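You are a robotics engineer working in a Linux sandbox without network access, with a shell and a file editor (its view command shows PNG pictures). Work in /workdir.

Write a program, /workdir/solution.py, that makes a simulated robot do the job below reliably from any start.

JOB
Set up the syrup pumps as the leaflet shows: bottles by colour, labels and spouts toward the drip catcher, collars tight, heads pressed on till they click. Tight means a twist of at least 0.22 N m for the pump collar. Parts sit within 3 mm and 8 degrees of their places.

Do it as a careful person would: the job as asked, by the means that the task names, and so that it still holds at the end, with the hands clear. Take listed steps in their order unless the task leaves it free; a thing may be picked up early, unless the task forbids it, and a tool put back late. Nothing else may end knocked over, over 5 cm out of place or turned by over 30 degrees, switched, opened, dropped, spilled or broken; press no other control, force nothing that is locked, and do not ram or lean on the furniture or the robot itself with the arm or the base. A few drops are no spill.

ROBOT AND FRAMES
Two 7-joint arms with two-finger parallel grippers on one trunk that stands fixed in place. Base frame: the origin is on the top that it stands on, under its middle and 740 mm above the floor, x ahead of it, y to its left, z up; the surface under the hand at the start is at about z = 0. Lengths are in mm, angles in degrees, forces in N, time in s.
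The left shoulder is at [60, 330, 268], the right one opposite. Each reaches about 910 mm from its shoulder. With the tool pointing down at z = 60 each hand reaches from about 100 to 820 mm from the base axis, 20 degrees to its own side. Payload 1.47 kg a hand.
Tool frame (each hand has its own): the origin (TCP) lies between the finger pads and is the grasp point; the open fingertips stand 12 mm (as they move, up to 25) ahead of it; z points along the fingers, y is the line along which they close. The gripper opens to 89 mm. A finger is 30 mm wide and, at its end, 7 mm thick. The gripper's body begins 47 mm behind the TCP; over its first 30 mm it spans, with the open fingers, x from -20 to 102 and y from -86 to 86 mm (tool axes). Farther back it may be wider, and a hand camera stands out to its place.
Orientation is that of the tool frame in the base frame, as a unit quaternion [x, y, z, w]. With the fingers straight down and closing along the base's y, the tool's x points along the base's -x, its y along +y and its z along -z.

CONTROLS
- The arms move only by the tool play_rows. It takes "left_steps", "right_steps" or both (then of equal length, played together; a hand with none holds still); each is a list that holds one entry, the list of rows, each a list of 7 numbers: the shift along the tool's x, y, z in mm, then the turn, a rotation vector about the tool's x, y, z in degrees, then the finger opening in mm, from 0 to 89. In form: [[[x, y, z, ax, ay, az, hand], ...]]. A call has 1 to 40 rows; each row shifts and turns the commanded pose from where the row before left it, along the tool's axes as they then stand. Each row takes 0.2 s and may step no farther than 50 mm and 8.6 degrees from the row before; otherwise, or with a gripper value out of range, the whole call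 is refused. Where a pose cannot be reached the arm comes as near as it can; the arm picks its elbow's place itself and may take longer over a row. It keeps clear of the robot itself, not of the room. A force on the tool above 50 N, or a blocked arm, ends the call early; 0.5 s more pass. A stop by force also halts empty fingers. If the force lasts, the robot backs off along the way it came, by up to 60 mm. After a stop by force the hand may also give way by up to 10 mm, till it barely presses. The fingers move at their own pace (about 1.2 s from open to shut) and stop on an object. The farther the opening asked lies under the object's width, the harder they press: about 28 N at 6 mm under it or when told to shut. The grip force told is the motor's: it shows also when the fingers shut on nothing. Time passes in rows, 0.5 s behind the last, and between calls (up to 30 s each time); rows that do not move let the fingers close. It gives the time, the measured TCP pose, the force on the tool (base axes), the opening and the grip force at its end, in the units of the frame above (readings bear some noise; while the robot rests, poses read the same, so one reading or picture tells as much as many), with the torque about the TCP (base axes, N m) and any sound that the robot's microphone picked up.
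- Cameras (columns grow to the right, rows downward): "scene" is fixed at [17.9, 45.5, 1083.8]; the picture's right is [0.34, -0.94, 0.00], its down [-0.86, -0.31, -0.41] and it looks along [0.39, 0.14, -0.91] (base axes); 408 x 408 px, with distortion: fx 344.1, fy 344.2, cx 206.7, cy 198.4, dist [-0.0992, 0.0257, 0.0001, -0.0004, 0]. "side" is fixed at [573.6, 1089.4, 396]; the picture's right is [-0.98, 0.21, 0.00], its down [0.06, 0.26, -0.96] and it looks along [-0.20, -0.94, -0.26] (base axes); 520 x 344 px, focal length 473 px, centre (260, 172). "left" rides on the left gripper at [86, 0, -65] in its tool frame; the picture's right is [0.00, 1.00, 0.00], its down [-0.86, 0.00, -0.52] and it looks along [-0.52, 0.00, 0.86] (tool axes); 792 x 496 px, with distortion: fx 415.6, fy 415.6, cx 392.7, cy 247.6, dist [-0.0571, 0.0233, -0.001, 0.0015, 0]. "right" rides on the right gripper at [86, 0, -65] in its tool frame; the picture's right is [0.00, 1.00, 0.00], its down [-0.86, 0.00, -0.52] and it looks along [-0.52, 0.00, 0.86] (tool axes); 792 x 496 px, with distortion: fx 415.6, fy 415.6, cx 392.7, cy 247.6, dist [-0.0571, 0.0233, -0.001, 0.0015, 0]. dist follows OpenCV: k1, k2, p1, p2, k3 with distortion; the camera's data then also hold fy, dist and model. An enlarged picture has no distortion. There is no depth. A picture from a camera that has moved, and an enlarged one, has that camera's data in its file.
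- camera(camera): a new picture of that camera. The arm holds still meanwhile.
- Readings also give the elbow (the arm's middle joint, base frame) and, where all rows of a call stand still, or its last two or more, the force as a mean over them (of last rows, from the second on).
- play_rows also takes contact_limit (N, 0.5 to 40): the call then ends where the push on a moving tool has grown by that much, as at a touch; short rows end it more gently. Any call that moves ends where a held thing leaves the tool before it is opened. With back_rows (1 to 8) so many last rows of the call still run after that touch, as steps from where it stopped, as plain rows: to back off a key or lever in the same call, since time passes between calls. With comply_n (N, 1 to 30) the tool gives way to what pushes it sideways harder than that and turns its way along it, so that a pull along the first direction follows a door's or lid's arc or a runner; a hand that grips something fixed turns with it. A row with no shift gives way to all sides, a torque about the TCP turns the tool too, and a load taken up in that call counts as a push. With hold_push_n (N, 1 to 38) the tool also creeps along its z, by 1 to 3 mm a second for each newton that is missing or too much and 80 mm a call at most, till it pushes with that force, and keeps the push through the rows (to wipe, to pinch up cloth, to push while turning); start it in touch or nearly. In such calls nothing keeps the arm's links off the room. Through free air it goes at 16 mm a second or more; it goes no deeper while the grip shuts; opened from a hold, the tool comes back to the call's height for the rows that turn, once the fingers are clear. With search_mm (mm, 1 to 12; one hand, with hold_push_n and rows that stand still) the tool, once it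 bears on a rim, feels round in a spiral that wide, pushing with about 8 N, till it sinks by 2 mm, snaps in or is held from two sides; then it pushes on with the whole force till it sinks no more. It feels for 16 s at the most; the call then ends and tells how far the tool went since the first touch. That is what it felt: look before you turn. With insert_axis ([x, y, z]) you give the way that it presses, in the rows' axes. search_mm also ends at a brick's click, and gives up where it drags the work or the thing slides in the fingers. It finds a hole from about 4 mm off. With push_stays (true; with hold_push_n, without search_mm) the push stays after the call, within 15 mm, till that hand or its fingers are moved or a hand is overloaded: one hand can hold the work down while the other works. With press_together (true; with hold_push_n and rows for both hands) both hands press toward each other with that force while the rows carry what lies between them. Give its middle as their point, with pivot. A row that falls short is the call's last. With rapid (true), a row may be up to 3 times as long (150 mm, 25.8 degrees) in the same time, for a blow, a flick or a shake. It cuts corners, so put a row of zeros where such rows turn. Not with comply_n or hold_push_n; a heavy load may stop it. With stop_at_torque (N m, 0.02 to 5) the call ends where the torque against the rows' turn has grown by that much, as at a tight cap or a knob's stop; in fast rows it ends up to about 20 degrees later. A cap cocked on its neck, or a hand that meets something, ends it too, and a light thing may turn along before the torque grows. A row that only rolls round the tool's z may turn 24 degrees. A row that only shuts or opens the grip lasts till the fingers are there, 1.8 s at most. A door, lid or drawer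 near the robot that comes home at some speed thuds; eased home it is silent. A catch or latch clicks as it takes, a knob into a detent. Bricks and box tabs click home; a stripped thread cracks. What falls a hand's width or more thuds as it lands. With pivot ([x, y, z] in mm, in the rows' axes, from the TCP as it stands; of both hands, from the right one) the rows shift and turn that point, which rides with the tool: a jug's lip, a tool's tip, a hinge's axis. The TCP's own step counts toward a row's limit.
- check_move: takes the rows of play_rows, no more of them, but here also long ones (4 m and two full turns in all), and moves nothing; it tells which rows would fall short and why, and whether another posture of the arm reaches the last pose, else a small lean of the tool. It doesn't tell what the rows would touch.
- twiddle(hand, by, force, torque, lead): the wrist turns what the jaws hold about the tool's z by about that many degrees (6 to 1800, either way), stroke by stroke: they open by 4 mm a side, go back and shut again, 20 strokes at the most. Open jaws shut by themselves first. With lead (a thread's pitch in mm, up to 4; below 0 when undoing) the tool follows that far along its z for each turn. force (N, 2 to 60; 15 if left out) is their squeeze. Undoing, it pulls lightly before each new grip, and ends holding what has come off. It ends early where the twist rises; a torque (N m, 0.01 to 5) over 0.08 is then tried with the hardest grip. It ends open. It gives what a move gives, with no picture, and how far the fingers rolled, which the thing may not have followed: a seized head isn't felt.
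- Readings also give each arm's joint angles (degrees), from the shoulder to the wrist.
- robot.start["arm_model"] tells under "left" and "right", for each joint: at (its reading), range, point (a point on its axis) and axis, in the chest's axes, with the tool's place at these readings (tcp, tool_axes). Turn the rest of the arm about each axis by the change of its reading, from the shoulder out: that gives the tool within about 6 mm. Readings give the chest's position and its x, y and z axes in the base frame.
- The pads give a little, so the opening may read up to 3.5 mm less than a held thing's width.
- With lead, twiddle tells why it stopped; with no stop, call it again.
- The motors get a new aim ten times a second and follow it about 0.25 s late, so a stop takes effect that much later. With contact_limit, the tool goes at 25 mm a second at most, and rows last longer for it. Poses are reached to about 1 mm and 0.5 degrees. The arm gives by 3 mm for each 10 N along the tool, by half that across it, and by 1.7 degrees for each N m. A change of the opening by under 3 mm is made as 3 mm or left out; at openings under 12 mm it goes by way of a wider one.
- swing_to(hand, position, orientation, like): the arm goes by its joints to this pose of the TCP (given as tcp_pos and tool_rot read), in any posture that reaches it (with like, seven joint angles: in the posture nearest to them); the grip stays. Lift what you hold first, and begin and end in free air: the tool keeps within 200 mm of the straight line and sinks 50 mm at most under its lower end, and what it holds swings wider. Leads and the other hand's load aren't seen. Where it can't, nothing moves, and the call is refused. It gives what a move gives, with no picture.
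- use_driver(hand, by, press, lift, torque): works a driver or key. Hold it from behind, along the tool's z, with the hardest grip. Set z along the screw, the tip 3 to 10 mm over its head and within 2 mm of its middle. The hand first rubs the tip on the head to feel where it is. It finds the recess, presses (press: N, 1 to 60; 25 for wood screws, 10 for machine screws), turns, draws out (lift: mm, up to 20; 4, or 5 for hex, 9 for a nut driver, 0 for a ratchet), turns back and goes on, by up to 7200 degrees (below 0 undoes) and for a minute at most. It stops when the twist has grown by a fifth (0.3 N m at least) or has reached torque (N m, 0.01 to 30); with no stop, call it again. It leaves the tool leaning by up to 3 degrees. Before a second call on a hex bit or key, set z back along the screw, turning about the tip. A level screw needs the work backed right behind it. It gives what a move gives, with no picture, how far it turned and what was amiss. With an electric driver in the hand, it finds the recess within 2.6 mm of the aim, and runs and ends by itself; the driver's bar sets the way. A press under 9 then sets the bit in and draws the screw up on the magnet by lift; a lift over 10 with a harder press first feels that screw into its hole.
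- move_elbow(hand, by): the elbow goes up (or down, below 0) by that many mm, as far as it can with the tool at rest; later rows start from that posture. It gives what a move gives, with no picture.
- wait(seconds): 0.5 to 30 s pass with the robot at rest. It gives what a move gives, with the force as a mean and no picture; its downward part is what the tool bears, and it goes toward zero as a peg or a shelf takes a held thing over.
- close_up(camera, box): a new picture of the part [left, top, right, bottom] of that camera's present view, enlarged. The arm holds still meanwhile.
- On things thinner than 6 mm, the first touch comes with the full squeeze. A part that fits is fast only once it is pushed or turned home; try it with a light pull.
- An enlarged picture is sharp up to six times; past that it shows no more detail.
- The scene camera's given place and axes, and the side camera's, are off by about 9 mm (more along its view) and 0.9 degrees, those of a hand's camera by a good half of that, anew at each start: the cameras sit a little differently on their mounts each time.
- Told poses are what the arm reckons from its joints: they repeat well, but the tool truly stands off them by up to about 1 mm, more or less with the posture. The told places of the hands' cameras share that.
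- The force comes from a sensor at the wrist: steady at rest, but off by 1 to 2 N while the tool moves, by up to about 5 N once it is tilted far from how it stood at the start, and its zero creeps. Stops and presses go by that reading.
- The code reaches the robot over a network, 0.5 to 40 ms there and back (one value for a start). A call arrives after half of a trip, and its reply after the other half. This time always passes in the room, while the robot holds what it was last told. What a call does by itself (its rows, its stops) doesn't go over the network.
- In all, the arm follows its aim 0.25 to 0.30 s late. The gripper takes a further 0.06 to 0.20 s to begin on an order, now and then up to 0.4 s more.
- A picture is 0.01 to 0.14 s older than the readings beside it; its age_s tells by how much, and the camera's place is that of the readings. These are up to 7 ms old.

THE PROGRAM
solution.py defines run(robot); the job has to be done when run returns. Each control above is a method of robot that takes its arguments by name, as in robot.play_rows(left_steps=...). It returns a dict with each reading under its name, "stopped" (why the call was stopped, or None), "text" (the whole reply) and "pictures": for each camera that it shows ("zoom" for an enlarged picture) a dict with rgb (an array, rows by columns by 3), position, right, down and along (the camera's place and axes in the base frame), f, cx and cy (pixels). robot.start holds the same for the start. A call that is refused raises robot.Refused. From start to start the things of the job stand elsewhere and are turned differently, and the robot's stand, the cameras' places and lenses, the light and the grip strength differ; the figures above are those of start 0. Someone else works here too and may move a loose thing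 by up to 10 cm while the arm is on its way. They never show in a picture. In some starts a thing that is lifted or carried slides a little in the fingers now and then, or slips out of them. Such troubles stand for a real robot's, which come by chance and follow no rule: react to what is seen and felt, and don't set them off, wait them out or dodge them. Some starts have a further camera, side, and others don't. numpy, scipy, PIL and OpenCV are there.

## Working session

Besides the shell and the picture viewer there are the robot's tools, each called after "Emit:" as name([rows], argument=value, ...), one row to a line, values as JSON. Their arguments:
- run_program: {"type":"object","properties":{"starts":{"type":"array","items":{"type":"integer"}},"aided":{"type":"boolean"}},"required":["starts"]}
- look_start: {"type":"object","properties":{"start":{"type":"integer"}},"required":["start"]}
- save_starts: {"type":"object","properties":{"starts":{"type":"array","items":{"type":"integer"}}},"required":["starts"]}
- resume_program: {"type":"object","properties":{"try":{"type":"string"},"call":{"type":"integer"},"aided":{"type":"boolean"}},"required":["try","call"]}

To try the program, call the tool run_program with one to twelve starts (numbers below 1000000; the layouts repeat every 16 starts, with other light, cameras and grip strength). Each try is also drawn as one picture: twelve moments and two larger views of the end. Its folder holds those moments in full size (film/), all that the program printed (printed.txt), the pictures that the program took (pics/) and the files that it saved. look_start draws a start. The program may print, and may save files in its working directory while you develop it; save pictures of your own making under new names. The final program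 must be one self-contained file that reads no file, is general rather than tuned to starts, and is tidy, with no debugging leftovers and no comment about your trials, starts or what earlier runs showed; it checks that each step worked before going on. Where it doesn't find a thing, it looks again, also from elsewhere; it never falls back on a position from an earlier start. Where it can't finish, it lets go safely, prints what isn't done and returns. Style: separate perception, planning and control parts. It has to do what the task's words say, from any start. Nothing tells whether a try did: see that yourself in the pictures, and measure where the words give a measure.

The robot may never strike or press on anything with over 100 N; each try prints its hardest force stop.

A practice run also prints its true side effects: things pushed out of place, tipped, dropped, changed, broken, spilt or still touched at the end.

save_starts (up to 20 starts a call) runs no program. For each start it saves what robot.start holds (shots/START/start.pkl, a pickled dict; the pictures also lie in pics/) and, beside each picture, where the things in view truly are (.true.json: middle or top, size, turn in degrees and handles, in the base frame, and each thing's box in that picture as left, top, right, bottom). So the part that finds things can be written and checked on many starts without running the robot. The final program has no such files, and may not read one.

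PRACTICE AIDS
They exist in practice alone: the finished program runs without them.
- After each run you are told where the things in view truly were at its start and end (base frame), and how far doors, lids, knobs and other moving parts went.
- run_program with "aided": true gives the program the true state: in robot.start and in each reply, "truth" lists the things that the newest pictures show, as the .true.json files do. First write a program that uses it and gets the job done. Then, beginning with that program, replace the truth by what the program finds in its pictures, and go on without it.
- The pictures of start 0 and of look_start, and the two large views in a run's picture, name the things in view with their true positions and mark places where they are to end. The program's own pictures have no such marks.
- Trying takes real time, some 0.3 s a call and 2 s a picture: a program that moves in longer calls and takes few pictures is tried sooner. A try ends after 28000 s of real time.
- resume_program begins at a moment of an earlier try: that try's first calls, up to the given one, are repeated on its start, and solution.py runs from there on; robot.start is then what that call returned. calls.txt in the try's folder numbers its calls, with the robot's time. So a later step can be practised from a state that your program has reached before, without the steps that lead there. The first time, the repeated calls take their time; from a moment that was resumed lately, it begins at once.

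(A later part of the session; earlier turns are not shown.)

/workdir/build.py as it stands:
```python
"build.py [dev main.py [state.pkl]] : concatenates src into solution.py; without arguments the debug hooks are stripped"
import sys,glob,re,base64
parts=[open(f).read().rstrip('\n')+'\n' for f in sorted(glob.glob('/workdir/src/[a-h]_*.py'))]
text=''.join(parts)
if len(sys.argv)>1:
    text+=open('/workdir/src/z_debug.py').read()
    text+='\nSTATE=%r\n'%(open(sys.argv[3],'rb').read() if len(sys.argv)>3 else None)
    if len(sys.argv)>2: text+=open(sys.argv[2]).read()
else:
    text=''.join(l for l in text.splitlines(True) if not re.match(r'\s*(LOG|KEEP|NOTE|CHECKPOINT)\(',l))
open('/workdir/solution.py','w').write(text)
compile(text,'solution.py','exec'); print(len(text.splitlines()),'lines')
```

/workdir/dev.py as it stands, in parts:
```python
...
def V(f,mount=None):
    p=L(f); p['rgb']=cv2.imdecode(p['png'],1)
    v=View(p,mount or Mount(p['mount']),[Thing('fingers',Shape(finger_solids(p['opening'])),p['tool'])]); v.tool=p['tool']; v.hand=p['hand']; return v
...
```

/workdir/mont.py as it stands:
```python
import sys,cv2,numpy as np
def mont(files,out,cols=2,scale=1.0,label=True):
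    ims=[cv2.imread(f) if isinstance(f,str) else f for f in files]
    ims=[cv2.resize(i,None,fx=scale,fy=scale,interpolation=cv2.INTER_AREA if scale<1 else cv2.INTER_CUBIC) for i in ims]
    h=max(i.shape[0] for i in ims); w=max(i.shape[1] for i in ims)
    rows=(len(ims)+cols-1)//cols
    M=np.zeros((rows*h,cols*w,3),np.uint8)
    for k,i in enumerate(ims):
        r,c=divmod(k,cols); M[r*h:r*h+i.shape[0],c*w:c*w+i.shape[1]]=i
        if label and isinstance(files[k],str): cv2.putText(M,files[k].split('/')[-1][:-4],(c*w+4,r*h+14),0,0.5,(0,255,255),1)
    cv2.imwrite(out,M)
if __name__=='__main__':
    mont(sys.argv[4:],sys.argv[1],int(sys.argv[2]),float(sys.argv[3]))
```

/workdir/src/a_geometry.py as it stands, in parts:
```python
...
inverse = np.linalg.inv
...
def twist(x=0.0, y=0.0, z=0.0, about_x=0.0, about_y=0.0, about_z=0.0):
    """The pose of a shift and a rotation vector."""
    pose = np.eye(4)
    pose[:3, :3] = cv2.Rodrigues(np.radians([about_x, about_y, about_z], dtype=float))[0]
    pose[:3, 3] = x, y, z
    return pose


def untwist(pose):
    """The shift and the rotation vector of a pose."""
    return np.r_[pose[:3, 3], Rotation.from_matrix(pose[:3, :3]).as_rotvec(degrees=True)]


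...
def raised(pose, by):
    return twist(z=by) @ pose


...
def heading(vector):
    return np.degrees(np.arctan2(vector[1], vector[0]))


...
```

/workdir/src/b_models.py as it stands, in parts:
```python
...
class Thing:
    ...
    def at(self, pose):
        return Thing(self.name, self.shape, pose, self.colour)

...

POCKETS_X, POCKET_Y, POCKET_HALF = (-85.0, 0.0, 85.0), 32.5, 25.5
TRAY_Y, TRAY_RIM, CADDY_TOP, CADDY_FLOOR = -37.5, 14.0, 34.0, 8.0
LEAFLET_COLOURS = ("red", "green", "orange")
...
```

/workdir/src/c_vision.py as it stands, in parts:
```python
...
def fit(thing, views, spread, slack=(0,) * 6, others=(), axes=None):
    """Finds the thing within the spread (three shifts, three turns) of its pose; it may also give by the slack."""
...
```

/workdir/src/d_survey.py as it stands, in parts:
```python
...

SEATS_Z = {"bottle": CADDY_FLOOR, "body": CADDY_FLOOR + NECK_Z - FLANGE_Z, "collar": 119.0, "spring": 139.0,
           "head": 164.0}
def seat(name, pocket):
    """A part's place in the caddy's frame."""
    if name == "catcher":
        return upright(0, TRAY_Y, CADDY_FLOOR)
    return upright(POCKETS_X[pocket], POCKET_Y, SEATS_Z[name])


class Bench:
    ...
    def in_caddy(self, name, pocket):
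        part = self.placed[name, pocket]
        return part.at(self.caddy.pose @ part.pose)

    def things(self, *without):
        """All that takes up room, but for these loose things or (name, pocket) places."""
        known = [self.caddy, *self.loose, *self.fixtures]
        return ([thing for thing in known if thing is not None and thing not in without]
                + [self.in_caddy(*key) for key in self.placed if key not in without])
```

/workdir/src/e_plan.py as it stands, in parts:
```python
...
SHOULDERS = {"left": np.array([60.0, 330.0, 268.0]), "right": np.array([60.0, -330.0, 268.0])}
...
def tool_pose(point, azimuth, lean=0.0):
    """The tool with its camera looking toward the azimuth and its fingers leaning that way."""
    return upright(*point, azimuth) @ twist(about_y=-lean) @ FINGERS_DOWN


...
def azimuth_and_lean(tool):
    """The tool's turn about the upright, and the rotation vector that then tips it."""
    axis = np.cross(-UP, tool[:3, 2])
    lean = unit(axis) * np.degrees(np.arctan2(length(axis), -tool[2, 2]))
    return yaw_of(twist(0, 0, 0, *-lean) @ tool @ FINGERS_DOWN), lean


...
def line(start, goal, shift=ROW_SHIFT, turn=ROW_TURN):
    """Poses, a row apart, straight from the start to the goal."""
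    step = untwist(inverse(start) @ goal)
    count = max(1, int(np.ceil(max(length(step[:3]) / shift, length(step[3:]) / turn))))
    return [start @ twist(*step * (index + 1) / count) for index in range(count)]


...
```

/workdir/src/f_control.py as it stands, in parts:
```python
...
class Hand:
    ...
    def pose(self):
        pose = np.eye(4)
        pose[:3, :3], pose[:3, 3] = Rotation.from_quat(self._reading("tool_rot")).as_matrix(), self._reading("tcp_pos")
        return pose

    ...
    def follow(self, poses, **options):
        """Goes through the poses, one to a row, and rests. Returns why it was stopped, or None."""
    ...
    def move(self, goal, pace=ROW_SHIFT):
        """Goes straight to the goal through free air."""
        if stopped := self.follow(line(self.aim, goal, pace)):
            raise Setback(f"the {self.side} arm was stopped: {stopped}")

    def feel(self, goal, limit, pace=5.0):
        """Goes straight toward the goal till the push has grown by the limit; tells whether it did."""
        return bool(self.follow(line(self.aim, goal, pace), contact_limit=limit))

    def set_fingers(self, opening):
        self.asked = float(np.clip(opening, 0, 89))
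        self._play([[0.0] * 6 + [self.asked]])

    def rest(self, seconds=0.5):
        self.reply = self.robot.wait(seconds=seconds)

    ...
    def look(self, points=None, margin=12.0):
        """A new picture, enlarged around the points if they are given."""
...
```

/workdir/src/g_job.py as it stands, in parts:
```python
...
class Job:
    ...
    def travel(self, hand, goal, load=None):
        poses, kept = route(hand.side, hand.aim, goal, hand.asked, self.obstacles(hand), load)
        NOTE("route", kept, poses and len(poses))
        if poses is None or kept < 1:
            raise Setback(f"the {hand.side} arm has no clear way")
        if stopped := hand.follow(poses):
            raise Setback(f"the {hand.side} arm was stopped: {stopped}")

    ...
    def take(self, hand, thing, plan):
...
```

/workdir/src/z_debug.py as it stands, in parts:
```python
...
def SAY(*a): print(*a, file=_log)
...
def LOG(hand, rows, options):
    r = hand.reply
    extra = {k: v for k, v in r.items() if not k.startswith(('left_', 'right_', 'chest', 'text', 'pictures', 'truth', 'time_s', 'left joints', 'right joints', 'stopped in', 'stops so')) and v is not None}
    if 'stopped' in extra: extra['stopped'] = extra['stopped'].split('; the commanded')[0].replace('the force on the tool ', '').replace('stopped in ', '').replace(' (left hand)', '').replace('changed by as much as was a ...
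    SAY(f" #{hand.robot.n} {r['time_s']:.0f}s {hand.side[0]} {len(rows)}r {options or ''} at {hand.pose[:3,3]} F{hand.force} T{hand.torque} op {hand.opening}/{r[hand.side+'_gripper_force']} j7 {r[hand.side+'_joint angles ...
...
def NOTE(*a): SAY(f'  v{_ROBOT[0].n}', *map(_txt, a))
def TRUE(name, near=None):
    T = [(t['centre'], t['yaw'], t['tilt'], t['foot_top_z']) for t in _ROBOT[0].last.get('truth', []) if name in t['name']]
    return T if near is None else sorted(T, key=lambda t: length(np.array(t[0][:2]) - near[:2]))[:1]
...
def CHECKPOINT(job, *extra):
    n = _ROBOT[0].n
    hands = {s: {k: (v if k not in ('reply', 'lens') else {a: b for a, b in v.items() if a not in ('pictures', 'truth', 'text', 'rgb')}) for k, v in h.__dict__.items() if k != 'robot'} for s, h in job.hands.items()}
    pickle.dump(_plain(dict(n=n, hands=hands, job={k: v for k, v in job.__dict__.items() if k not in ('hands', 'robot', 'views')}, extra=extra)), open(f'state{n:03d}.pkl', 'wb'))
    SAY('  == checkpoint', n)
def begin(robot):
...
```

```bash
cd /workdir && cat runs/012_start3/log.txt | cut -c1-200
```

```text
  v35 plans 4 180 0 4.05
  v35 route 22.00 24
 #36 67s l 25r  at [408.8 453.9 171.1] F[ 0.   0.  -0.1] T[ 0.01 -0.01  0.01] op 69.5/0.1 j7 -2 
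  v37 sight bottle [[410.12 454.27  -0.  ] yaw -6.61 tilt 0.0 share 0.82 n 180] [ 0.01  1.28 -0.    0.    0.   -1.61]
 #38 68s l 2r  at [409.7 454.7 150.2] F[ 0.3  0.3 -0.1] T[-0.03  0.04  0.01] op 69.5/0.0 j7 -5 
 #39 71s l 11r {'contact_limit': 6} at [409.9 454.8  95.8] F[ 0.2  0.1 -0.1] T[0.   0.02 0.  ] op 69.5/0.0 j7 -9 
 #40 73s l 1r  at [409.7 454.8  95.7] F[ 0.   0.2 -0.2] T[ 0.   -0.01  0.  ] op 50.3/24.1 j7 -9 
 #41 74s l 5r  at [410.1 454.2 140.8] F[ 0.2  0.1 -0.7] T[-0.01  0.03 -0.01] op 50.3/24.1 j7 -5 
  v42 in hand bottle [[409.84 454.69  45.09] yaw -6.54 tilt 0.1 share 0.77 n 94] [-0.66 -0.57  0.    0.05 -0.08 -0.07]
  v42 route 14.35 26
 #43 81s l 27r  at [534.7 187.7 142. ] F[ 0.  -0.4 -0.8] T[0.07 0.01 0.01] op 50.3/24.5 j7 -113 
  v44 rel [ 0.07 -0.69 38.87 -0.51  0.64 -0.08] 0.46 101 0.81 77 [ 0.15 -0.27 -0.    0.   -0.    0.22]
 #45 82s l 2r  at [535.5 188.6 134.3] F[ 0.1  0.  -1. ] T[0.01 0.02 0.01] op 50.3/24.7 j7 -113 
 #46 83s l 13r {'contact_limit': 5} at [535.7 188.  126.7] F[-0.1 -0.2 -0.7] T[-0.04 -0.05 -0.02] op 50.3/24.4 j7 -112 {'stopped': 'row 5: touch'}
  v47 [-0.3 -0.1 -0.7]
  v48 rel [ 1.12  0.37 23.63  0.05  0.11 -0.07] 0.52 104 0.82 76 [ 0.12  0.12 -0.    0.   -0.    0.06]
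 #49 86s l 1r  at [536.1 188.8 127. ] F[0.1 0.1 0. ] T[0.   0.02 0.  ] op 58.5/0.1 j7 -113 
 #50 87s l 3r  at [535.6 188.5 207.4] F[-0.1  0.1 -0.2] T[ 0.   -0.02  0.  ] op 58.5/0.1 j7 -117 
  v51 (((535.00 186.00 74.00) -156.00 0 (10.00 138.00)))
  == checkpoint 51
  v51 plans 4 0 -12 9.86
  v51 route 22.00 31
 #52 94s l 32r  at [712.5 596.3 169.7] F[ 0.2  0.4 -0.3] T[-0.04  0.01  0.  ] op 70.4/0.2 j7 46 
  v53 sight bottle [[714.91 599.73   0.  ] yaw -126.41 tilt 0.0 share 0.84 n 182] [-1.37 -1.07  0.   -0.   -0.   -1.41]
 #54 95s l 2r  at [712.2 597.  149.6] F[ 0.   0.  -0.2] T[ 0.01 -0.01  0.01] op 70.4/0.0 j7 46 
 #55 98s l 11r {'contact_limit': 6} at [712.3 597.8  95.2] F[ 0.  -0.2 -0.3] T[ 0.04 -0.01  0.02] op 70.4/0.1 j7 47 
 #56 99s l 1r  at [712.3 597.8  95.2] F[-0.1 -0.2 -0.2] T[ 0.02 -0.01  0.02] op 50.3/22.8 j7 47 
 #57 101s l 4r  at [712.9 597.8 140.3] F[ 0.   0.2 -0.7] T[-0.02 -0.02  0.  ] op 50.3/22.5 j7 45 
  v58 in hand bottle [[714.4  600.18  45.18] yaw -126.40 tilt 0.7 share 0.71 n 102] [ 0.87 -0.31  0.07  0.13 -0.7   0.01]
  v58 route 14.35 30
 #59 108s l 31r  at [453.2 152.1 141.3] F[ 0.1 -0.2 -0.8] T[0.04 0.   0.02] op 50.3/21.9 j7 57 
  v60 rel [-0.24 -1.11 38.64  0.17  0.55  0.23] 0.83 100 0.71 58 [ 0.35  0.94 -0.    0.   -0.   -0.04]
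 #61 109s l 2r  at [454.3 151.7 134.5] F[ 0.1  0.1 -0.8] T[ 0.   -0.01  0.01] op 50.3/22.4 j7 59 
 #62 112s l 13r {'contact_limit': 5} at [455.3 151.5 104.7] F[0.1 0.2 0.1] T[-0.02  0.    0.  ] op 50.3/27.6 j7 66 {'stopped': 'row 12: touch'}
  v63 [ 0.2  0.  -0.1]
  v64 rel [-0.31 -0.05  1.93 -0.1   0.02  0.31] 0.75 100 0.76 49 [-0.3  -0.17 -0.    0.   -0.   -0.05]
 #65 114s l 1r  at [455.2 151.3 104.7] F[-0.1  0.3 -0.2] T[-0.04 -0.03  0.  ] op 58.0/0.1 j7 66 
 #66 115s l 3r  at [454.5 151.1 185.2] F[-0.1 -0.1  0. ] T[ 0.02 -0.03  0.01] op 58.0/0.0 j7 50 
  v67 (((457.00 152.00 74.00) -156.00 0 (10.00 138.00)))
  == checkpoint 67
  v67 plans 4 180 0 4.38
  v67 route 22.00 10
 #68 118s l 11r  at [509.9 386.6 170.3] F[ 0.1  0.2 -0.4] T[-0.03  0.    0.01] op 70.0/0.1 j7 -56 
  v69 sight bottle [[508.96 387.34  -0.  ] yaw -48.33 tilt 0.0 share 0.76 n 150] [-1.02  0.87 -0.    0.    0.   -0.33]
 #70 119s l 2r  at [510.  386.7 150.7] F[ 0.  -0.1 -0.3] T[ 0.02 -0.01  0.01] op 70.0/0.1 j7 -55 
 #71 122s l 12r {'contact_limit': 6} at [509.9 387.3  95.2] F[ 0.1 -0.1 -0.3] T[0.01 0.01 0.01] op 70.0/0.0 j7 -53 
 #72 124s l 1r  at [509.9 387.2  95.3] F[0.  0.  0.1] T[ 0.   -0.01  0.01] op 50.0/27.8 j7 -52 
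 #73 125s l 4r  at [509.7 387.1 140.1] F[ 0.   0.1 -0.8] T[-0.01 -0.01  0.  ] op 50.0/28.0 j7 -54 
  v74 in hand bottle [[509.21 388.01  44.77] yaw -48.28 tilt 0.1 share 0.76 n 94] [-0.15  0.18  0.04  0.09 -0.22 -0.05]
  v74 route 14.35 20
 #75 130s l 21r  at [378.8 118.3 142.1] F[-0.1 -0.3 -1. ] T[ 0.05 -0.02  0.01] op 50.0/27.7 j7 -129 
  v76 rel [ 0.4  -0.7  39.14 -0.1   0.52  0.12] 0.86 94 0.87 78 [-0.16 -0.18  0.    0.   -0.   -0.05]
 #77 132s l 2r  at [379.8 118.2 134.2] F[ 0.2 -0.2 -0.8] T[0.04 0.01 0.01] op 50.0/27.6 j7 -130 
 #78 134s l 13r {'contact_limit': 5} at [380.2 118.3 105.6] F[-0.2  0.5  0.2] T[ 0.03 -0.01  0.02] op 50.0/27.4 j7 -128 {'stopped': 'row 12: touch'}
  v79 [-0.1  0.5 -0.2]
  v80 rel [-0.46  0.42  2.39  0.15  0.31 -0.29] 0.73 93 0.84 80 [-0.28  0.03  0.   -0.   -0.   -0.02]
 #81 137s l 1r  at [380.2 118.3 105.6] F[ 0.1  0.1 -0.5] T[-0.01  0.    0.02] op 58.0/0.0 j7 -128 
 #82 138s l 3r  at [380.1 118.7 185.1] F[ 0.1  0.5 -0.4] T[-0.06  0.    0.01] op 58.0/0.1 j7 -132 
  v83 (((380.00 117.00 74.00) -156.00 0 (10.00 138.00)))
  == checkpoint 83
```

```bash
cd /workdir && python3 - <<'EOF'
s=open('/workdir/src/b_models.py').read()
s=s.replace("POCKETS_X, POCKET_Y, POCKET_HALF = (-85.0, 0.0, 85.0), 32.5, 25.5\nTRAY_Y, TRAY_RIM, CADDY_TOP, CADDY_FLOOR = -37.5, 14.0, 34.0, 8.0","POCKETS_X, POCKET_Y, POCKET_HALF, POCKET_FLOOR, CADDY_TOP = (-85.0, 0.0, 85.0), 32.5, 25.5, 10.0, 34.0\nTRAY_Y, TRAY_FLOOR, TRAY_RIM = -37.5, 8.0, 14.0")
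open('/workdir/src/b_models.py','w').write(s)
s=open('/workdir/src/d_survey.py').read()
s=s.replace('"bottle": CADDY_FLOOR, "body": CADDY_FLOOR +','"bottle": POCKET_FLOOR, "body": POCKET_FLOOR +').replace("TRAY_Y, CADDY_FLOOR","TRAY_Y, TRAY_FLOOR").replace('119.0','121.0').replace('139.0','141.0').replace('164.0','166.0')
open('/workdir/src/d_survey.py','w').write(s)
EOF
cat > x/t4.py <<'EOF'
def run(robot):
    job,_=begin(robot)
    L=job.hands['left']; b=job.bench
    for k in range(3): b.placed['bottle',k].pose=seat('bottle',k)
    def measure(load,rel,key):
        view=L.look()
        ax=L.pose@twist(z=15)
        c=fit(load.at(L.pose@load.pose),[view],(2,0,0,0,2,0),(0,.5,.3,.3,1,.3),axes=ax)
        k=fit(b.caddy,[view],(2,2,0,0,0,1),others=[load.at(c.pose)]+b.things(b.caddy))
        NOTE('rel',untwist(inverse(k.pose@rel)@c.pose),c.share,c.count,k.share,k.count, untwist(inverse(b.caddy.pose)@k.pose))
        t=b.in_caddy(*key); m=fit(t,[view],(2,2,0,0,0,0),others=[load.at(c.pose)]+b.things(key))
        NOTE('   to',key,untwist(inverse(t.pose)@m.pose),m.share,m.count)
        load.pose=inverse(L.pose)@c.pose
    for pocket,x in enumerate((719,671,623)):
        t=[t for t in b.loose if t.name=='body' and abs(t.pose[0,3]-x)<5][0]
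        plan=job.plan(t,pocket); rel=inverse(b.caddy.pose)@plan.place
        load=job.take(L,t,plan)
        job.travel(L, raised(plan.place,125)@inverse(load.pose), load)
        measure(load,rel,('bottle',pocket))
        L.move(raised(b.caddy.pose@rel,120)@inverse(load.pose),10)
        L.feel(raised(L.aim,-125),5,5); L.rest(); NOTE(L.force)
        measure(load,rel,('bottle',pocket))
        L.set_fingers(22)
        b.placed['body',pocket]=load.at(rel)
        L.move(raised(L.aim,60)); L.look()
        NOTE(TRUE('body',b.caddy.pose@rel[:,3]))
        CHECKPOINT(job)
    pocket=0
    t=[t for t in b.loose if t.name=='collar' and abs(t.pose[0,3]-195)<5][0]
    plan=job.plan(t,pocket); rel=inverse(b.caddy.pose)@plan.place
    load=job.take(L,t,plan)
    job.travel(L, raised(plan.place,95)@inverse(load.pose), load)
    measure(load,rel,('body',pocket))
    CHECKPOINT(job,load,plan)
EOF
python3 build.py dev x/t4.py runs/012_start3/state083.pkl
```

```text
1200 lines
```

Emit:
resume_program(try="012_start3", call=83, aided=true)

```text
start 3: the program ran to its end; ended at 233 s after 57 calls; force stops 0; side effects: syrup collar1 is still touched; picture: runs/013_start3/film.png
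truly, at the start (base frame, mm): syrup caddy middle [444.0, 181.0, 17.0], turned -156.0 degrees; drip catcher middle [325.0, -113.0, 9.0], turned -135.0 degrees; syrup bottle middle [410.0, 453.0, 64.0], turned -5.0 degrees; pump body middle [719.0, 392.0, 99.0], turned -137.0 degrees; pump spring middle [186.0, 228.0, 12.0], turned 21.0 degrees; syrup bottle middle [715.0, 598.0, 64.0], turned -125.0 degrees; pump body middle [671.0, 348.0, 99.0], turned -137.0 degrees; pump spring middle [302.0, 250.0, 12.0], turned 72.0 degrees; syrup bottle middle [509.0, 386.0, 64.0], turned -48.0 degrees; pump body middle [623.0, 304.0, 99.0], turned -137.0 degrees; pump spring middle [35.0, 163.0, 12.0], turned -126.0 degrees; pump collar middle [195.0, 127.0, 10.0], turned 101.0 degrees; pump collar middle [100.0, 133.0, 10.0], turned -39.0 degrees; pump collar middle [116.0, 55.0, 10.0], turned -85.0 degrees; pump head middle [282.0, 43.0, 14.0], turned -151.0 degrees; pump head middle [204.0, -38.0, 14.0], turned -170.0 degrees
truly, at the end (base frame, mm): syrup caddy middle [444.0, 181.0, 17.0], turned -156.0 degrees; drip catcher middle [428.0, 217.0, 17.0], turned -156.0 degrees; syrup bottle middle [535.0, 186.0, 74.0], turned -156.0 degrees; pump body middle [535.0, 187.0, 109.0], turned -169.0 degrees; pump spring middle [186.0, 228.0, 12.0], turned 21.0 degrees; syrup bottle middle [457.0, 152.0, 74.0], turned -156.0 degrees; pump body middle [458.0, 152.0, 109.0], turned -156.0 degrees; pump spring middle [302.0, 250.0, 12.0], turned 72.0 degrees; syrup bottle middle [380.0, 117.0, 74.0], turned -157.0 degrees; pump body middle [380.0, 118.0, 109.0], turned -171.0 degrees; pump spring middle [35.0, 163.0, 12.0], turned -126.0 degrees; pump collar middle [538.0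, 186.0, 224.0], turned 143.0 degrees; pump collar middle [100.0, 133.0, 10.0], turned -39.0 degrees; pump collar middle [116.0, 55.0, 10.0], turned -85.0 degrees; pump head middle [282.0, 43.0, 14.0], turned -151.0 degrees; pump head middle [204.0, -38.0, 14.0], turned -170.0 degrees
```

```bash
cd /workdir && cat runs/013_start3/log.txt | cut -c1-200
```

```text
  v83 plans 440 315 -12 9.03
  v83 route 22.00 20
 #84 144s l 21r  at [714.9 392.8 245.5] F[-0.3 -0.1 -0.3] T[ 0.02 -0.07  0.01] op 32.0/0.1 j7 -5 
  v85 sight body [[718.12 393.4   17.  ] yaw -137.00 tilt 0.0 share 0.97 n 97] [-0.3  -1.62  0.   -0.    0.   -0.  ]
 #86 145s l 2r  at [714.1 393.7 225.6] F[-0.1  0.  -0.5] T[ 0.   -0.04  0.01] op 32.0/0.1 j7 -5 
 #87 148s l 11r {'contact_limit': 6} at [714.4 393.7 170.1] F[ 0.1  0.3 -0.5] T[-0.02 -0.01  0.  ] op 32.0/0.0 j7 -5 
 #88 149s l 1r  at [714.4 393.6 170.3] F[ 0.1  0.3 -0.2] T[-0.03  0.    0.  ] op 10.0/27.6 j7 -5 
 #89 151s l 10r  at [714.7 393.6 292.9] F[-0.2  0.1 -0.5] T[ 0.01 -0.04  0.  ] op 10.0/27.6 j7 -5 
  v90 in hand body [[718.95 394.18 139.73] yaw -137.00 tilt 0.2 share 0.92 n 132] [ 0.22 -0.16 -0.08  0.12  0.12  0.03]
  v90 route 11.22 14
 #91 155s l 15r  at [531.5 188.3 304.8] F[ 0.   0.3 -0.4] T[-0.04 -0.02  0.  ] op 10.0/28.1 j7 -8 
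  v92 rel [  0.97   0.28 125.21   0.18  -0.34   0.15] 0.86 132 0.66 143 [ 0.5   0.06 -0.   -0.   -0.    0.03]
  v92    to (bottle 0) [ 0.39  0.12  0.    0.   -0.    0.  ] 0.79 141
 #93 157s l 2r  at [532.1 188.1 300. ] F[-0.2  0.2 -0.5] T[-0.01 -0.05  0.02] op 10.0/28.3 j7 -7 
 #94 163s l 26r {'contact_limit': 5} at [532.  187.8 180.6] F[-0.4  0.3  0.4] T[-0.02 -0.04  0.01] op 10.0/28.0 j7 -5 {'stopped': 'row 26: touch'}
  v95 [-0.5  0.4  0.2]
  v96 rel [-0.49 -1.19  1.19 -0.13  0.04  0.2 ] 0.48 130 0.68 113 [ 0.64  0.25 -0.   -0.    0.    0.03]
  v96    to (bottle 0) [ 0.34  0.24 -0.    0.    0.   -0.  ] 0.86 90
 #97 165s l 1r  at [531.3 188.9 180.7] F[-0.3  0.1 -0.1] T[ 0.   -0.06  0.01] op 21.6/0.1 j7 -5 
 #98 166s l 3r  at [531.6 189.  241.2] F[-0.1  0.2 -0.4] T[-0.03 -0.03  0.  ] op 21.6/0.1 j7 -7 
  v99 (((535.00 187.00 109.00) -169.00 0 (27.00 190.00)))
  == checkpoint 99
  v99 plans 420 315 0 3.88
  v99 route 22.00 8
 #100 169s l 9r  at [671.6 348.4 246.2] F[-0.2 -0.2 -0.1] T[ 0.03 -0.04  0.02] op 31.6/0.2 j7 -2 
  v101 sight body [[670.61 349.61  17.  ] yaw -137.00 tilt 0.0 share 0.86 n 97] [-0.81 -1.45  0.    0.    0.   -0.  ]
 #102 170s l 2r  at [670.8 349.6 226.8] F[-0.5  0.  -0.2] T[ 0.01 -0.08  0.  ] op 31.6/0.0 j7 -1 
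 #103 173s l 11r {'contact_limit': 6} at [671.4 349.5 172.1] F[-0.2  0.1 -0.6] T[-0.01 -0.04  0.01] op 31.6/0.0 j7 -1 
 #104 174s l 1r  at [671.4 349.5 172.1] F[-0.2  0.3 -0.5] T[-0.02 -0.04  0.01] op 10.0/27.9 j7 -1 
 #105 177s l 10r  at [671.1 349.3 294.1] F[-0.3  0.1 -0.7] T[-0.01 -0.05  0.  ] op 10.0/28.1 j7 -2 
  v106 in hand body [[670.55 349.55 139.01] yaw -137.00 tilt 0.3 share 0.84 n 153] [ 0.12  0.13 -0.01  0.25  0.05 -0.  ]
  v106 route 9.93 15
 #107 181s l 16r  at [458.3 154.1 306.1] F[ 0.   0.1 -0.3] T[-0.01  0.    0.01] op 10.0/28.0 j7 0 
  v108 rel [ -0.34  -0.95 124.66   0.17   0.25  -0.2 ] 0.70 153 0.52 130 [ 0.31  0.04 -0.    0.   -0.    0.18]
  v108    to (bottle 1) [-0.1  0.4  0.   0.  -0.   0. ] 0.72 129
 #109 182s l 2r  at [459.2 153.8 302.1] F[-0.2  0.1 -0.4] T[-0.01 -0.03  0.01] op 10.0/28.3 j7 0 
 #110 188s l 25r {'contact_limit': 5} at [458.8 153.3 182. ] F[-0.3 -0.1  0.2] T[ 0.02 -0.05  0.01] op 10.0/27.8 j7 1 {'stopped': 'row 25: touch'}
  v111 [-0.2  0.   0. ]
  v112 rel [ 1.12 -4.18  0.6  -0.79 -0.64 -0.08] 0.39 153 0.62 94 [ 0.62  2.24 -0.    0.    0.    0.06]
  v112    to (bottle 1) [ 0.14  0.5  -0.    0.    0.    0.  ] 0.66 93
 #113 191s l 1r  at [458.6 153.3 181.9] F[-0.3  0.  -0.2] T[ 0.01 -0.05  0.01] op 21.6/0.1 j7 1 
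 #114 192s l 3r  at [458.2 153.  242. ] F[-0.2  0.1 -0.3] T[-0.01 -0.04  0.  ] op 21.6/0.0 j7 0 
  v115 (((458.00 152.00 109.00) -156.00 0 (27.00 190.00)))
  == checkpoint 115
  v115 plans 420 315 0 2.16
  v115 route 22.00 9
 #116 195s l 10r  at [623.6 303.4 246.1] F[-0.5  0.1 -0.8] T[-0.01 -0.09  0.01] op 31.6/0.1 j7 2 
  v117 sight body [[622.63 305.75  17.  ] yaw -137.00 tilt 0.0 share 0.85 n 97] [-0.92 -1.53  0.    0.   -0.   -0.  ]
 #118 196s l 2r  at [623.1 304.8 226.6] F[-0.4  0.3 -0.6] T[-0.04 -0.07  0.01] op 31.6/0.1 j7 2 
 #119 198s l 11r {'contact_limit': 6} at [622.7 305.4 171.6] F[-0.6  0.  -0.3] T[ 0.01 -0.1   0.  ] op 31.6/0.0 j7 3 
 #120 200s l 1r  at [622.7 305.4 171.5] F[-0.6  0.2 -0.4] T[-0.03 -0.1   0.  ] op 10.0/27.9 j7 3 
 #121 202s l 10r  at [622.8 305.2 293.9] F[-0.2 -0.1 -0.5] T[ 0.02 -0.03  0.  ] op 10.0/28.1 j7 2 
  v122 in hand body [[622.87 306.01 139.56] yaw -137.00 tilt 0.2 share 0.88 n 148] [-0.3   0.34 -0.16  0.08  0.16 -0.  ]
  v122 route 10.61 17
 #123 207s l 18r  at [379.7 118.3 305.3] F[-0.2  0.3 -0.4] T[-0.05 -0.04  0.01] op 10.0/28.2 j7 -8 
  v124 rel [  1.24  -4.14 124.63  -0.17   0.21  -0.65] 0.90 149 0.45 115 [-0.06  2.52 -0.   -0.    0.    0.7 ]
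  v124    to (bottle 2) [-0.12  0.83  0.    0.   -0.   -0.  ] 0.81 144
 #125 208s l 2r  at [379.9 117.9 299.8] F[-0.1  0.2 -0.4] T[-0.03 -0.03  0.01] op 10.0/27.5 j7 -8 
 #126 214s l 25r {'contact_limit': 5} at [379.9 117.8 181.4] F[-0.4  0.1  0.3] T[-0.01 -0.03  0.01] op 10.0/27.4 j7 -7 {'stopped': 'row 25: touch'}
  v127 [-0.5  0.2 -0.2]
  v128 rel [-2.44  1.24  0.8   0.69  1.    0.07] 0.36 149 0.42 76 [ 0.95 -0.13  0.    0.    0.   -0.02]
  v128    to (bottle 2) [ 0.18  0.58 -0.    0.   -0.    0.  ] 0.68 95
 #129 216s l 1r  at [379.9 118.  181.3] F[-0.4  0.2 -0.5] T[-0.03 -0.06  0.01] op 21.6/0.0 j7 -8 
 #130 218s l 3r  at [380.2 118.3 241.5] F[-0.4  0.  -0.7] T[ 0.   -0.08  0.  ] op 21.6/0.0 j7 -8 
  v131 (((380.00 118.00 109.00) -171.00 0 (27.00 190.00)))
  == checkpoint 131
  v131 plans 300 15 12 7.61
  v131 route 22.00 12
 #132 221s l 13r  at [202.6 110.9 104. ] F[-0.2 -0.1 -0.1] T[ 0.02 -0.03  0.  ] op 52.9/0.1 j7 -17 
  v133 sight collar [[195.18 128.38   0.  ] yaw 101.00 tilt 0.0 share 0.94 n 111] [ 1.32 -0.44  0.    0.   -0.   -0.  ]
 #134 222s l 2r  at [201.3 116.   83.7] F[-0.5  0.  -0.4] T[ 0.02 -0.08  0.  ] op 52.9/0.1 j7 -16 
 #135 225s l 11r {'contact_limit': 6} at [196.5 125.7  29.7] F[-0.3  0.  -0.4] T[ 0.02 -0.05  0.  ] op 52.9/0.1 j7 -13 
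 #136 226s l 1r  at [196.4 125.7  29.8] F[-0.1  0.2 -0.7] T[ 0.01 -0.02  0.  ] op 36.7/23.2 j7 -12 
 #137 228s l 6r  at [196.3 126.1  90.1] F[-0.4 -0.1 -0.7] T[ 0.03 -0.05 -0.02] op 36.7/23.8 j7 -18 
  v138 in hand collar [[194.95 128.99  60.45] yaw 100.84 tilt 0.1 share 0.91 n 100] [-0.2  -0.02 -0.11 -0.01 -0.14  0.  ]
  v138 route 22.00 21
 #139 233s l 22r  at [539.7 186.3 244.4] F[-0.3 -0.3 -0.3] T[ 0.05 -0.04 -0.01] op 36.7/23.4 j7 -2 
  v140 rel [ 1.15 -2.91 94.25  0.11  0.35 -0.34] 0.90 100 0.76 111 [ 0.93  3.04 -0.    0.    0.    0.11]
  v140    to (body 0) [ 0.7  -0.97  0.    0.    0.   -0.  ] 0.66 94
  == checkpoint 140
```

```bash
cd /workdir && python3 -c "
from dev import *
import glob
ims=[]
for r,n in ((12,53),(12,76),(13,85),(13,124),(13,133),(13,140)):
    im=(255*(V(glob.glob(f'runs/{r:03d}_*')[0]+f'/v{n:03d}.pkl').rgb[...,::-1]/255)**.7).astype(np.uint8).copy(); cv2.putText(im,str(n),(5,28),0,1,(0,255,255),2); ims.append(im)
mont(ims,'v/m.png',3,.66)"
```

```text
(no output)
```

View /workdir/v/m.png

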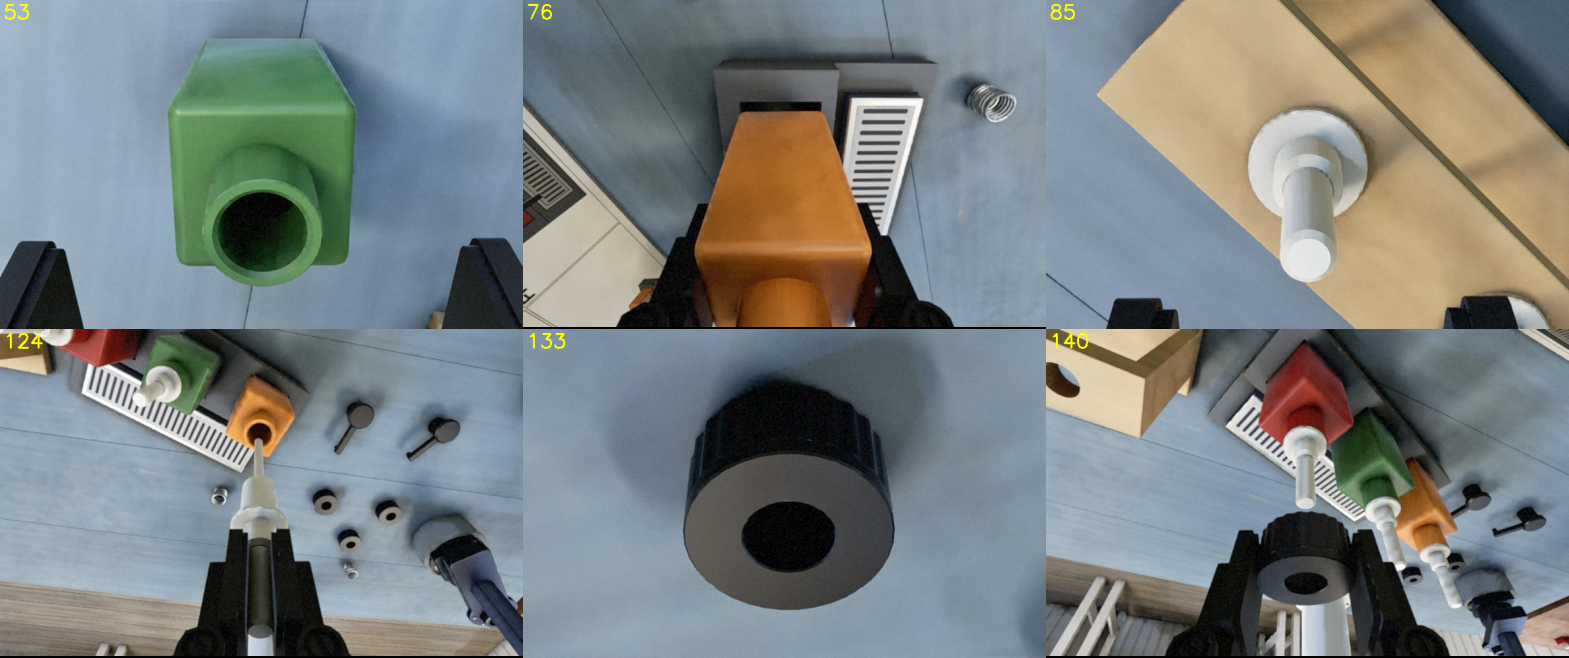

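```bash
cd /workdir && cat > x/t5.py <<'EOF'
def run(robot):
    job,(load,plan)=begin(robot); robot=job.robot
    L=job.hands['left']; b=job.bench
    view=L.look(); t=b.in_caddy('body',0)
    m=fit(t,[view],(2,2,0,0,0,0),others=[load.at(L.pose@load.pose)]+b.things(('body',0)))
    place=plan.place.copy(); place[:2,3]=m.pose[:2,3]
    L.move(raised(place,75)@inverse(load.pose),10)
    L.feel(raised(L.aim,-80),4,5); L.rest(); NOTE(L.force, (L.pose@load.pose)[:3,3]); L.look()
    z=(L.pose@load.pose)[2,3]
    L.set_fingers(46); L.look(); NOTE(TRUE('collar',place[:,3]))
    az=heading(place[:2,3]-SHOULDERS['left'][:2])+140
    L.move(tool_pose((*place[:2,3],z+9+23.2),az)); L.look()
    CHECKPOINT(job,place)
    for i in range(3):
        L.reply=robot.twiddle(hand='left',by=360,force=15,torque=0.3,lead=3); LOG(L,[],{}); L.aim=L.pose
        L.look(); NOTE(TRUE('collar',place[:,3]),TRUE('caddy'))
    L.move(raised(L.aim,70)); L.look()
EOF
python3 build.py dev x/t5.py runs/013_start3/state140.pkl
```

```text
1183 lines
```

Emit:
resume_program(try="013_start3", call=140, aided=true)

```text
start 3: the program ran to its end; ended at 334 s after 17 calls; force stops 0; side effects: none; picture: runs/014_start3/film.png
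truly, at the start (base frame, mm): syrup caddy middle [444.0, 181.0, 17.0], turned -156.0 degrees; drip catcher middle [325.0, -113.0, 9.0], turned -135.0 degrees; syrup bottle middle [410.0, 453.0, 64.0], turned -5.0 degrees; pump body middle [719.0, 392.0, 99.0], turned -137.0 degrees; pump spring middle [186.0, 228.0, 12.0], turned 21.0 degrees; syrup bottle middle [715.0, 598.0, 64.0], turned -125.0 degrees; pump body middle [671.0, 348.0, 99.0], turned -137.0 degrees; pump spring middle [302.0, 250.0, 12.0], turned 72.0 degrees; syrup bottle middle [509.0, 386.0, 64.0], turned -48.0 degrees; pump body middle [623.0, 304.0, 99.0], turned -137.0 degrees; pump spring middle [35.0, 163.0, 12.0], turned -126.0 degrees; pump collar middle [195.0, 127.0, 10.0], turned 101.0 degrees; pump collar middle [100.0, 133.0, 10.0], turned -39.0 degrees; pump collar middle [116.0, 55.0, 10.0], turned -85.0 degrees; pump head middle [282.0, 43.0, 14.0], turned -151.0 degrees; pump head middle [204.0, -38.0, 14.0], turned -170.0 degrees
truly, at the end (base frame, mm): syrup caddy middle [444.0, 181.0, 17.0], turned -156.0 degrees; drip catcher middle [428.0, 217.0, 17.0], turned -156.0 degrees; syrup bottle middle [535.0, 186.0, 74.0], turned -157.0 degrees; pump body middle [535.0, 187.0, 109.0], turned -159.0 degrees; pump spring middle [186.0, 228.0, 12.0], turned 21.0 degrees; syrup bottle middle [457.0, 152.0, 74.0], turned -156.0 degrees; pump body middle [458.0, 152.0, 109.0], turned -156.0 degrees; pump spring middle [302.0, 250.0, 12.0], turned 72.0 degrees; syrup bottle middle [380.0, 117.0, 74.0], turned -157.0 degrees; pump body middle [380.0, 117.0, 109.0], turned -172.0 degrees; pump spring middle [35.0, 163.0, 12.0], turned -126.0 degrees; pump collar middle [535.0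, 186.0, 135.0], turned 145.0 degrees; pump collar middle [100.0, 133.0, 10.0], turned -39.0 degrees; pump collar middle [116.0, 55.0, 10.0], turned -85.0 degrees; pump head middle [282.0, 43.0, 14.0], turned -151.0 degrees; pump head middle [204.0, -38.0, 14.0], turned -170.0 degrees
```

```bash
cd /workdir && cat runs/014_start3/log.txt | cut -c1-600
```

```text
 #142 235s l 3r  at [537.7 186.  224.1] F[-0.3 -0.2 -0.3] T[ 0.04 -0.03  0.  ] op 36.7/24.0 j7 -2 
 #143 238s l 17r {'contact_limit': 4} at [538.2 185.8 167.1] F[ 0.1  0.  -0.3] T[0.   0.02 0.01] op 36.7/23.9 j7 -1 {'stopped': 'row 14: touch'}
  v144 [ 0.1  0.  -0.5] [535.15 187.27 137.95]
 #146 240s l 1r  at [537.9 185.9 167.6] F[ 0.1  0.  -0.3] T[0.01 0.02 0.01] op 46.1/0.1 j7 -1 
  v147 (((535.00 186.00 144.00) 143.00 0 (134.00 154.00)))
 #148 242s l 6r  at [534.7 188.5 170.4] F[ 0.   0.1 -0.8] T[-0.01 -0.01 -0.01] op 46.1/0.1 j7 -38 
  == checkpoint 149
 #150 272s l 0r  at [534.7 188.4 167.8] F[-0.3  0.2 -0.5] T[-0.01 -0.05  0.  ] op 55.3/0.1 j7 -38 {'fingers rolled': 360.0, 'strokes': 4}
  v151 (((535.00 186.00 141.00) 143.00 0 (131.00 151.00))) (((444.00 181.00 17.00) -156.00 0 (0.00 34.00)))
 #152 302s l 0r  at [534.7 185.5 165.3] F[-0.4  0.2 -0.8] T[-0.03 -0.06  0.  ] op 55.3/0.0 j7 -37 {'fingers rolled': 360.0, 'strokes': 4}
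  v153 (((534.00 186.00 138.00) 145.00 0 (128.00 148.00))) (((444.00 181.00 17.00) -156.00 0 (0.00 34.00)))
 #154 333s l 0r  at [534.9 184.6 163.1] F[-0.5  0.2 -0.4] T[-0.03 -0.07  0.  ] op 55.3/0.1 j7 -37 {'fingers rolled': 360.0, 'strokes': 4}
  v155 (((535.00 186.00 135.00) 145.00 0 (125.00 145.00))) (((444.00 181.00 17.00) -156.00 0 (0.00 34.00)))
 #156 334s l 3r  at [534.9 184.7 233. ] F[-0.4  0.5 -0.9] T[-0.07 -0.06  0.  ] op 46.1/0.0 j7 -38 
```

```bash
cd /workdir && cat > x/t6.py <<'EOF'
def run(robot):
    job,(place,)=begin(robot); robot=job.robot; robot.n=155
    L=job.hands['left']; b=job.bench
    L.reply=robot.start; L.aim=L.pose
    for i in range(2):
        L.reply=robot.twiddle(hand='left',by=720,force=15,torque=0.3,lead=3); LOG(L,[],{}); L.aim=L.pose
        SAY(L.reply['text'][-500:])
        L.look(); NOTE(TRUE('collar',place[:,3]),TRUE('caddy'),TRUE('bottle',place[:,3]))
    L.set_fingers(28)
    for i in range(2):
      L.follow(line(L.aim,L.aim@twist(about_z=30),turn=1.5),stop_at_torque=0.3); NOTE(azimuth_and_lean(L.pose)[0])
      L.rest(); NOTE(L.torque); L.look(); NOTE(TRUE('collar',place[:,3]),TRUE('caddy'),TRUE('bottle',place[:,3]))
    L.set_fingers(46)
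    L.move(raised(L.aim,70)); L.look()
EOF
python3 build.py dev x/t6.py runs/014_start3/state149.pkl
```

```text
1180 lines
```

Emit:
resume_program(try="014_start3", call=154, aided=true)

```text
start 3: the program ran to its end; ended at 368 s after 14 calls; force stops 0; side effects: none; picture: runs/015_start3/film.png
truly, at the start (base frame, mm): syrup caddy middle [444.0, 181.0, 17.0], turned -156.0 degrees; drip catcher middle [325.0, -113.0, 9.0], turned -135.0 degrees; syrup bottle middle [410.0, 453.0, 64.0], turned -5.0 degrees; pump body middle [719.0, 392.0, 99.0], turned -137.0 degrees; pump spring middle [186.0, 228.0, 12.0], turned 21.0 degrees; syrup bottle middle [715.0, 598.0, 64.0], turned -125.0 degrees; pump body middle [671.0, 348.0, 99.0], turned -137.0 degrees; pump spring middle [302.0, 250.0, 12.0], turned 72.0 degrees; syrup bottle middle [509.0, 386.0, 64.0], turned -48.0 degrees; pump body middle [623.0, 304.0, 99.0], turned -137.0 degrees; pump spring middle [35.0, 163.0, 12.0], turned -126.0 degrees; pump collar middle [195.0, 127.0, 10.0], turned 101.0 degrees; pump collar middle [100.0, 133.0, 10.0], turned -39.0 degrees; pump collar middle [116.0, 55.0, 10.0], turned -85.0 degrees; pump head middle [282.0, 43.0, 14.0], turned -151.0 degrees; pump head middle [204.0, -38.0, 14.0], turned -170.0 degrees
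truly, at the end (base frame, mm): syrup caddy middle [444.0, 181.0, 17.0], turned -156.0 degrees; drip catcher middle [428.0, 217.0, 17.0], turned -156.0 degrees; syrup bottle middle [534.0, 186.0, 74.0], turned -157.0 degrees; pump body middle [535.0, 186.0, 108.0], turned -158.0 degrees; pump spring middle [186.0, 228.0, 12.0], turned 21.0 degrees; syrup bottle middle [457.0, 152.0, 74.0], turned -156.0 degrees; pump body middle [458.0, 152.0, 109.0], turned -156.0 degrees; pump spring middle [302.0, 250.0, 12.0], turned 72.0 degrees; syrup bottle middle [380.0, 117.0, 74.0], turned -157.0 degrees; pump body middle [380.0, 117.0, 109.0], turned -172.0 degrees; pump spring middle [35.0, 163.0, 12.0], turned -126.0 degrees; pump collar middle [534.0, 186.0, 135.0], turned 131.0 degrees; pump collar middle [100.0, 133.0, 10.0], turned -39.0 degrees; pump collar middle [116.0, 55.0, 10.0], turned -85.0 degrees; pump head middle [282.0, 43.0, 14.0], turned -151.0 degrees; pump head middle [204.0, -38.0, 14.0], turned -170.0 degrees
```

```bash
cd /workdir && cat runs/015_start3/log.txt | cut -c1-600
```

```text
 #156 346s l 0r  at [535.2 184.6 163.6] F[-0.2  0.5 -0.7] T[-0.06 -0.04  0.  ] op 55.3/0.1 j7 -54 {'stopped': 'the twist at the wrist rose to the torque asked for', 'fingers rolled': 10.0, 'strokes': 2}
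, 337.7]
right_tool_rot: [0.924, -0.384, 0.0, -0.001]
right_ft_force: [0.2, 0.4, 0.2]
right_mean force: [0.19, 0.39, 0.19]
right_ft_torque: [-0.03, 0.03, 0.0]
right_opening: 88.7
right_gripper_force: 0.0
right_joint angles: [-55.2, -56.6, -46.4, 122.5, -38.0, 101.1, -48.5]
right_elbow: [-99.9, -166.9, 459.0]
chest position: [0.0, 0.0, 267.9]
chest axes: [[1.0, 0.0, 0.0], [0.0, 1.0, 0.0], [0.0, 0.0, 1.0]]
fingers rolled: 10.0
strokes: 2
stopped: the twist at the wrist rose to the torque asked for
  v157 (((535.00 186.00 135.00) 134.00 0 (125.00 145.00))) (((444.00 181.00 17.00) -156.00 0 (0.00 34.00))) (((535.00 186.00 74.00) -155.00 0 (10.00 138.00)))
 #158 359s l 0r  at [534.9 184.6 163.4] F[-0.2  0.3 -0.5] T[-0.04 -0.04  0.  ] op 55.3/0.0 j7 -64 {'stopped': 'the twist at the wrist rose to the torque asked for', 'fingers rolled': 1.0, 'strokes': 2}
, 337.7]
right_tool_rot: [0.924, -0.384, 0.0, -0.001]
right_ft_force: [0.3, 0.3, 0.1]
right_mean force: [0.23, 0.34, 0.18]
right_ft_torque: [-0.02, 0.05, 0.01]
right_opening: 88.7
right_gripper_force: 0.0
right_joint angles: [-55.2, -56.6, -46.4, 122.5, -38.0, 101.1, -48.5]
right_elbow: [-99.9, -166.9, 459.0]
chest position: [0.0, 0.0, 267.9]
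chest axes: [[1.0, 0.0, 0.0], [0.0, 1.0, 0.0], [0.0, 0.0, 1.0]]
fingers rolled: 1.0
strokes: 2
stopped: the twist at the wrist rose to the torque asked for
  v159 (((535.00 186.00 135.00) 134.00 0 (125.00 145.00))) (((444.00 181.00 17.00) -156.00 0 (0.00 34.00))) (((535.00 186.00 74.00) -155.00 0 (10.00 138.00)))
 #160 360s l 1r  at [534.9 184.6 163.4] F[-0.3  0.4 -0.3] T[-0.05 -0.06  0.  ] op 36.7/22.5 j7 -64 
 #161 362s l 20r {'stop_at_torque': 0.3} at [534.8 184.7 163.4] F[-0.2  0.6 -0.6] T[-0.11 -0.04  0.  ] op 36.7/22.7 j7 -68 {'stopped': 'row 5: the torque grew by the amount asked'}
  v161 91.94
  v162 [-0.1  -0.05  0.  ]
  v163 (((535.00 186.00 135.00) 131.00 0 (125.00 145.00))) (((444.00 181.00 17.00) -156.00 0 (0.00 34.00))) (((535.00 186.00 74.00) -157.00 0 (10.00 138.00)))
 #164 364s l 20r {'stop_at_torque': 0.3} at [534.7 184.8 163.4] F[-0.3  0.3 -0.6] T[-0.11 -0.03 -0.01] op 36.7/22.3 j7 -70 {'stopped': 'row 4: the torque grew by the amount asked'}
  v164 90.16
  v165 [-0.13 -0.03  0.  ]
  v166 (((535.00 186.00 135.00) 131.00 0 (125.00 145.00))) (((444.00 181.00 17.00) -156.00 0 (0.00 34.00))) (((535.00 186.00 74.00) -157.00 0 (10.00 138.00)))
 #167 366s l 1r  at [534.8 185.  163.3] F[ 0.   0.5 -0.6] T[-0.08 -0.01  0.  ] op 46.1/0.0 j7 -70 
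 #168 368s l 3r  at [534.9 184.9 233.5] F[-0.1  0.6 -0.9] T[-0.09 -0.04  0.  ] op 46.1/0.1 j7 -71 
```

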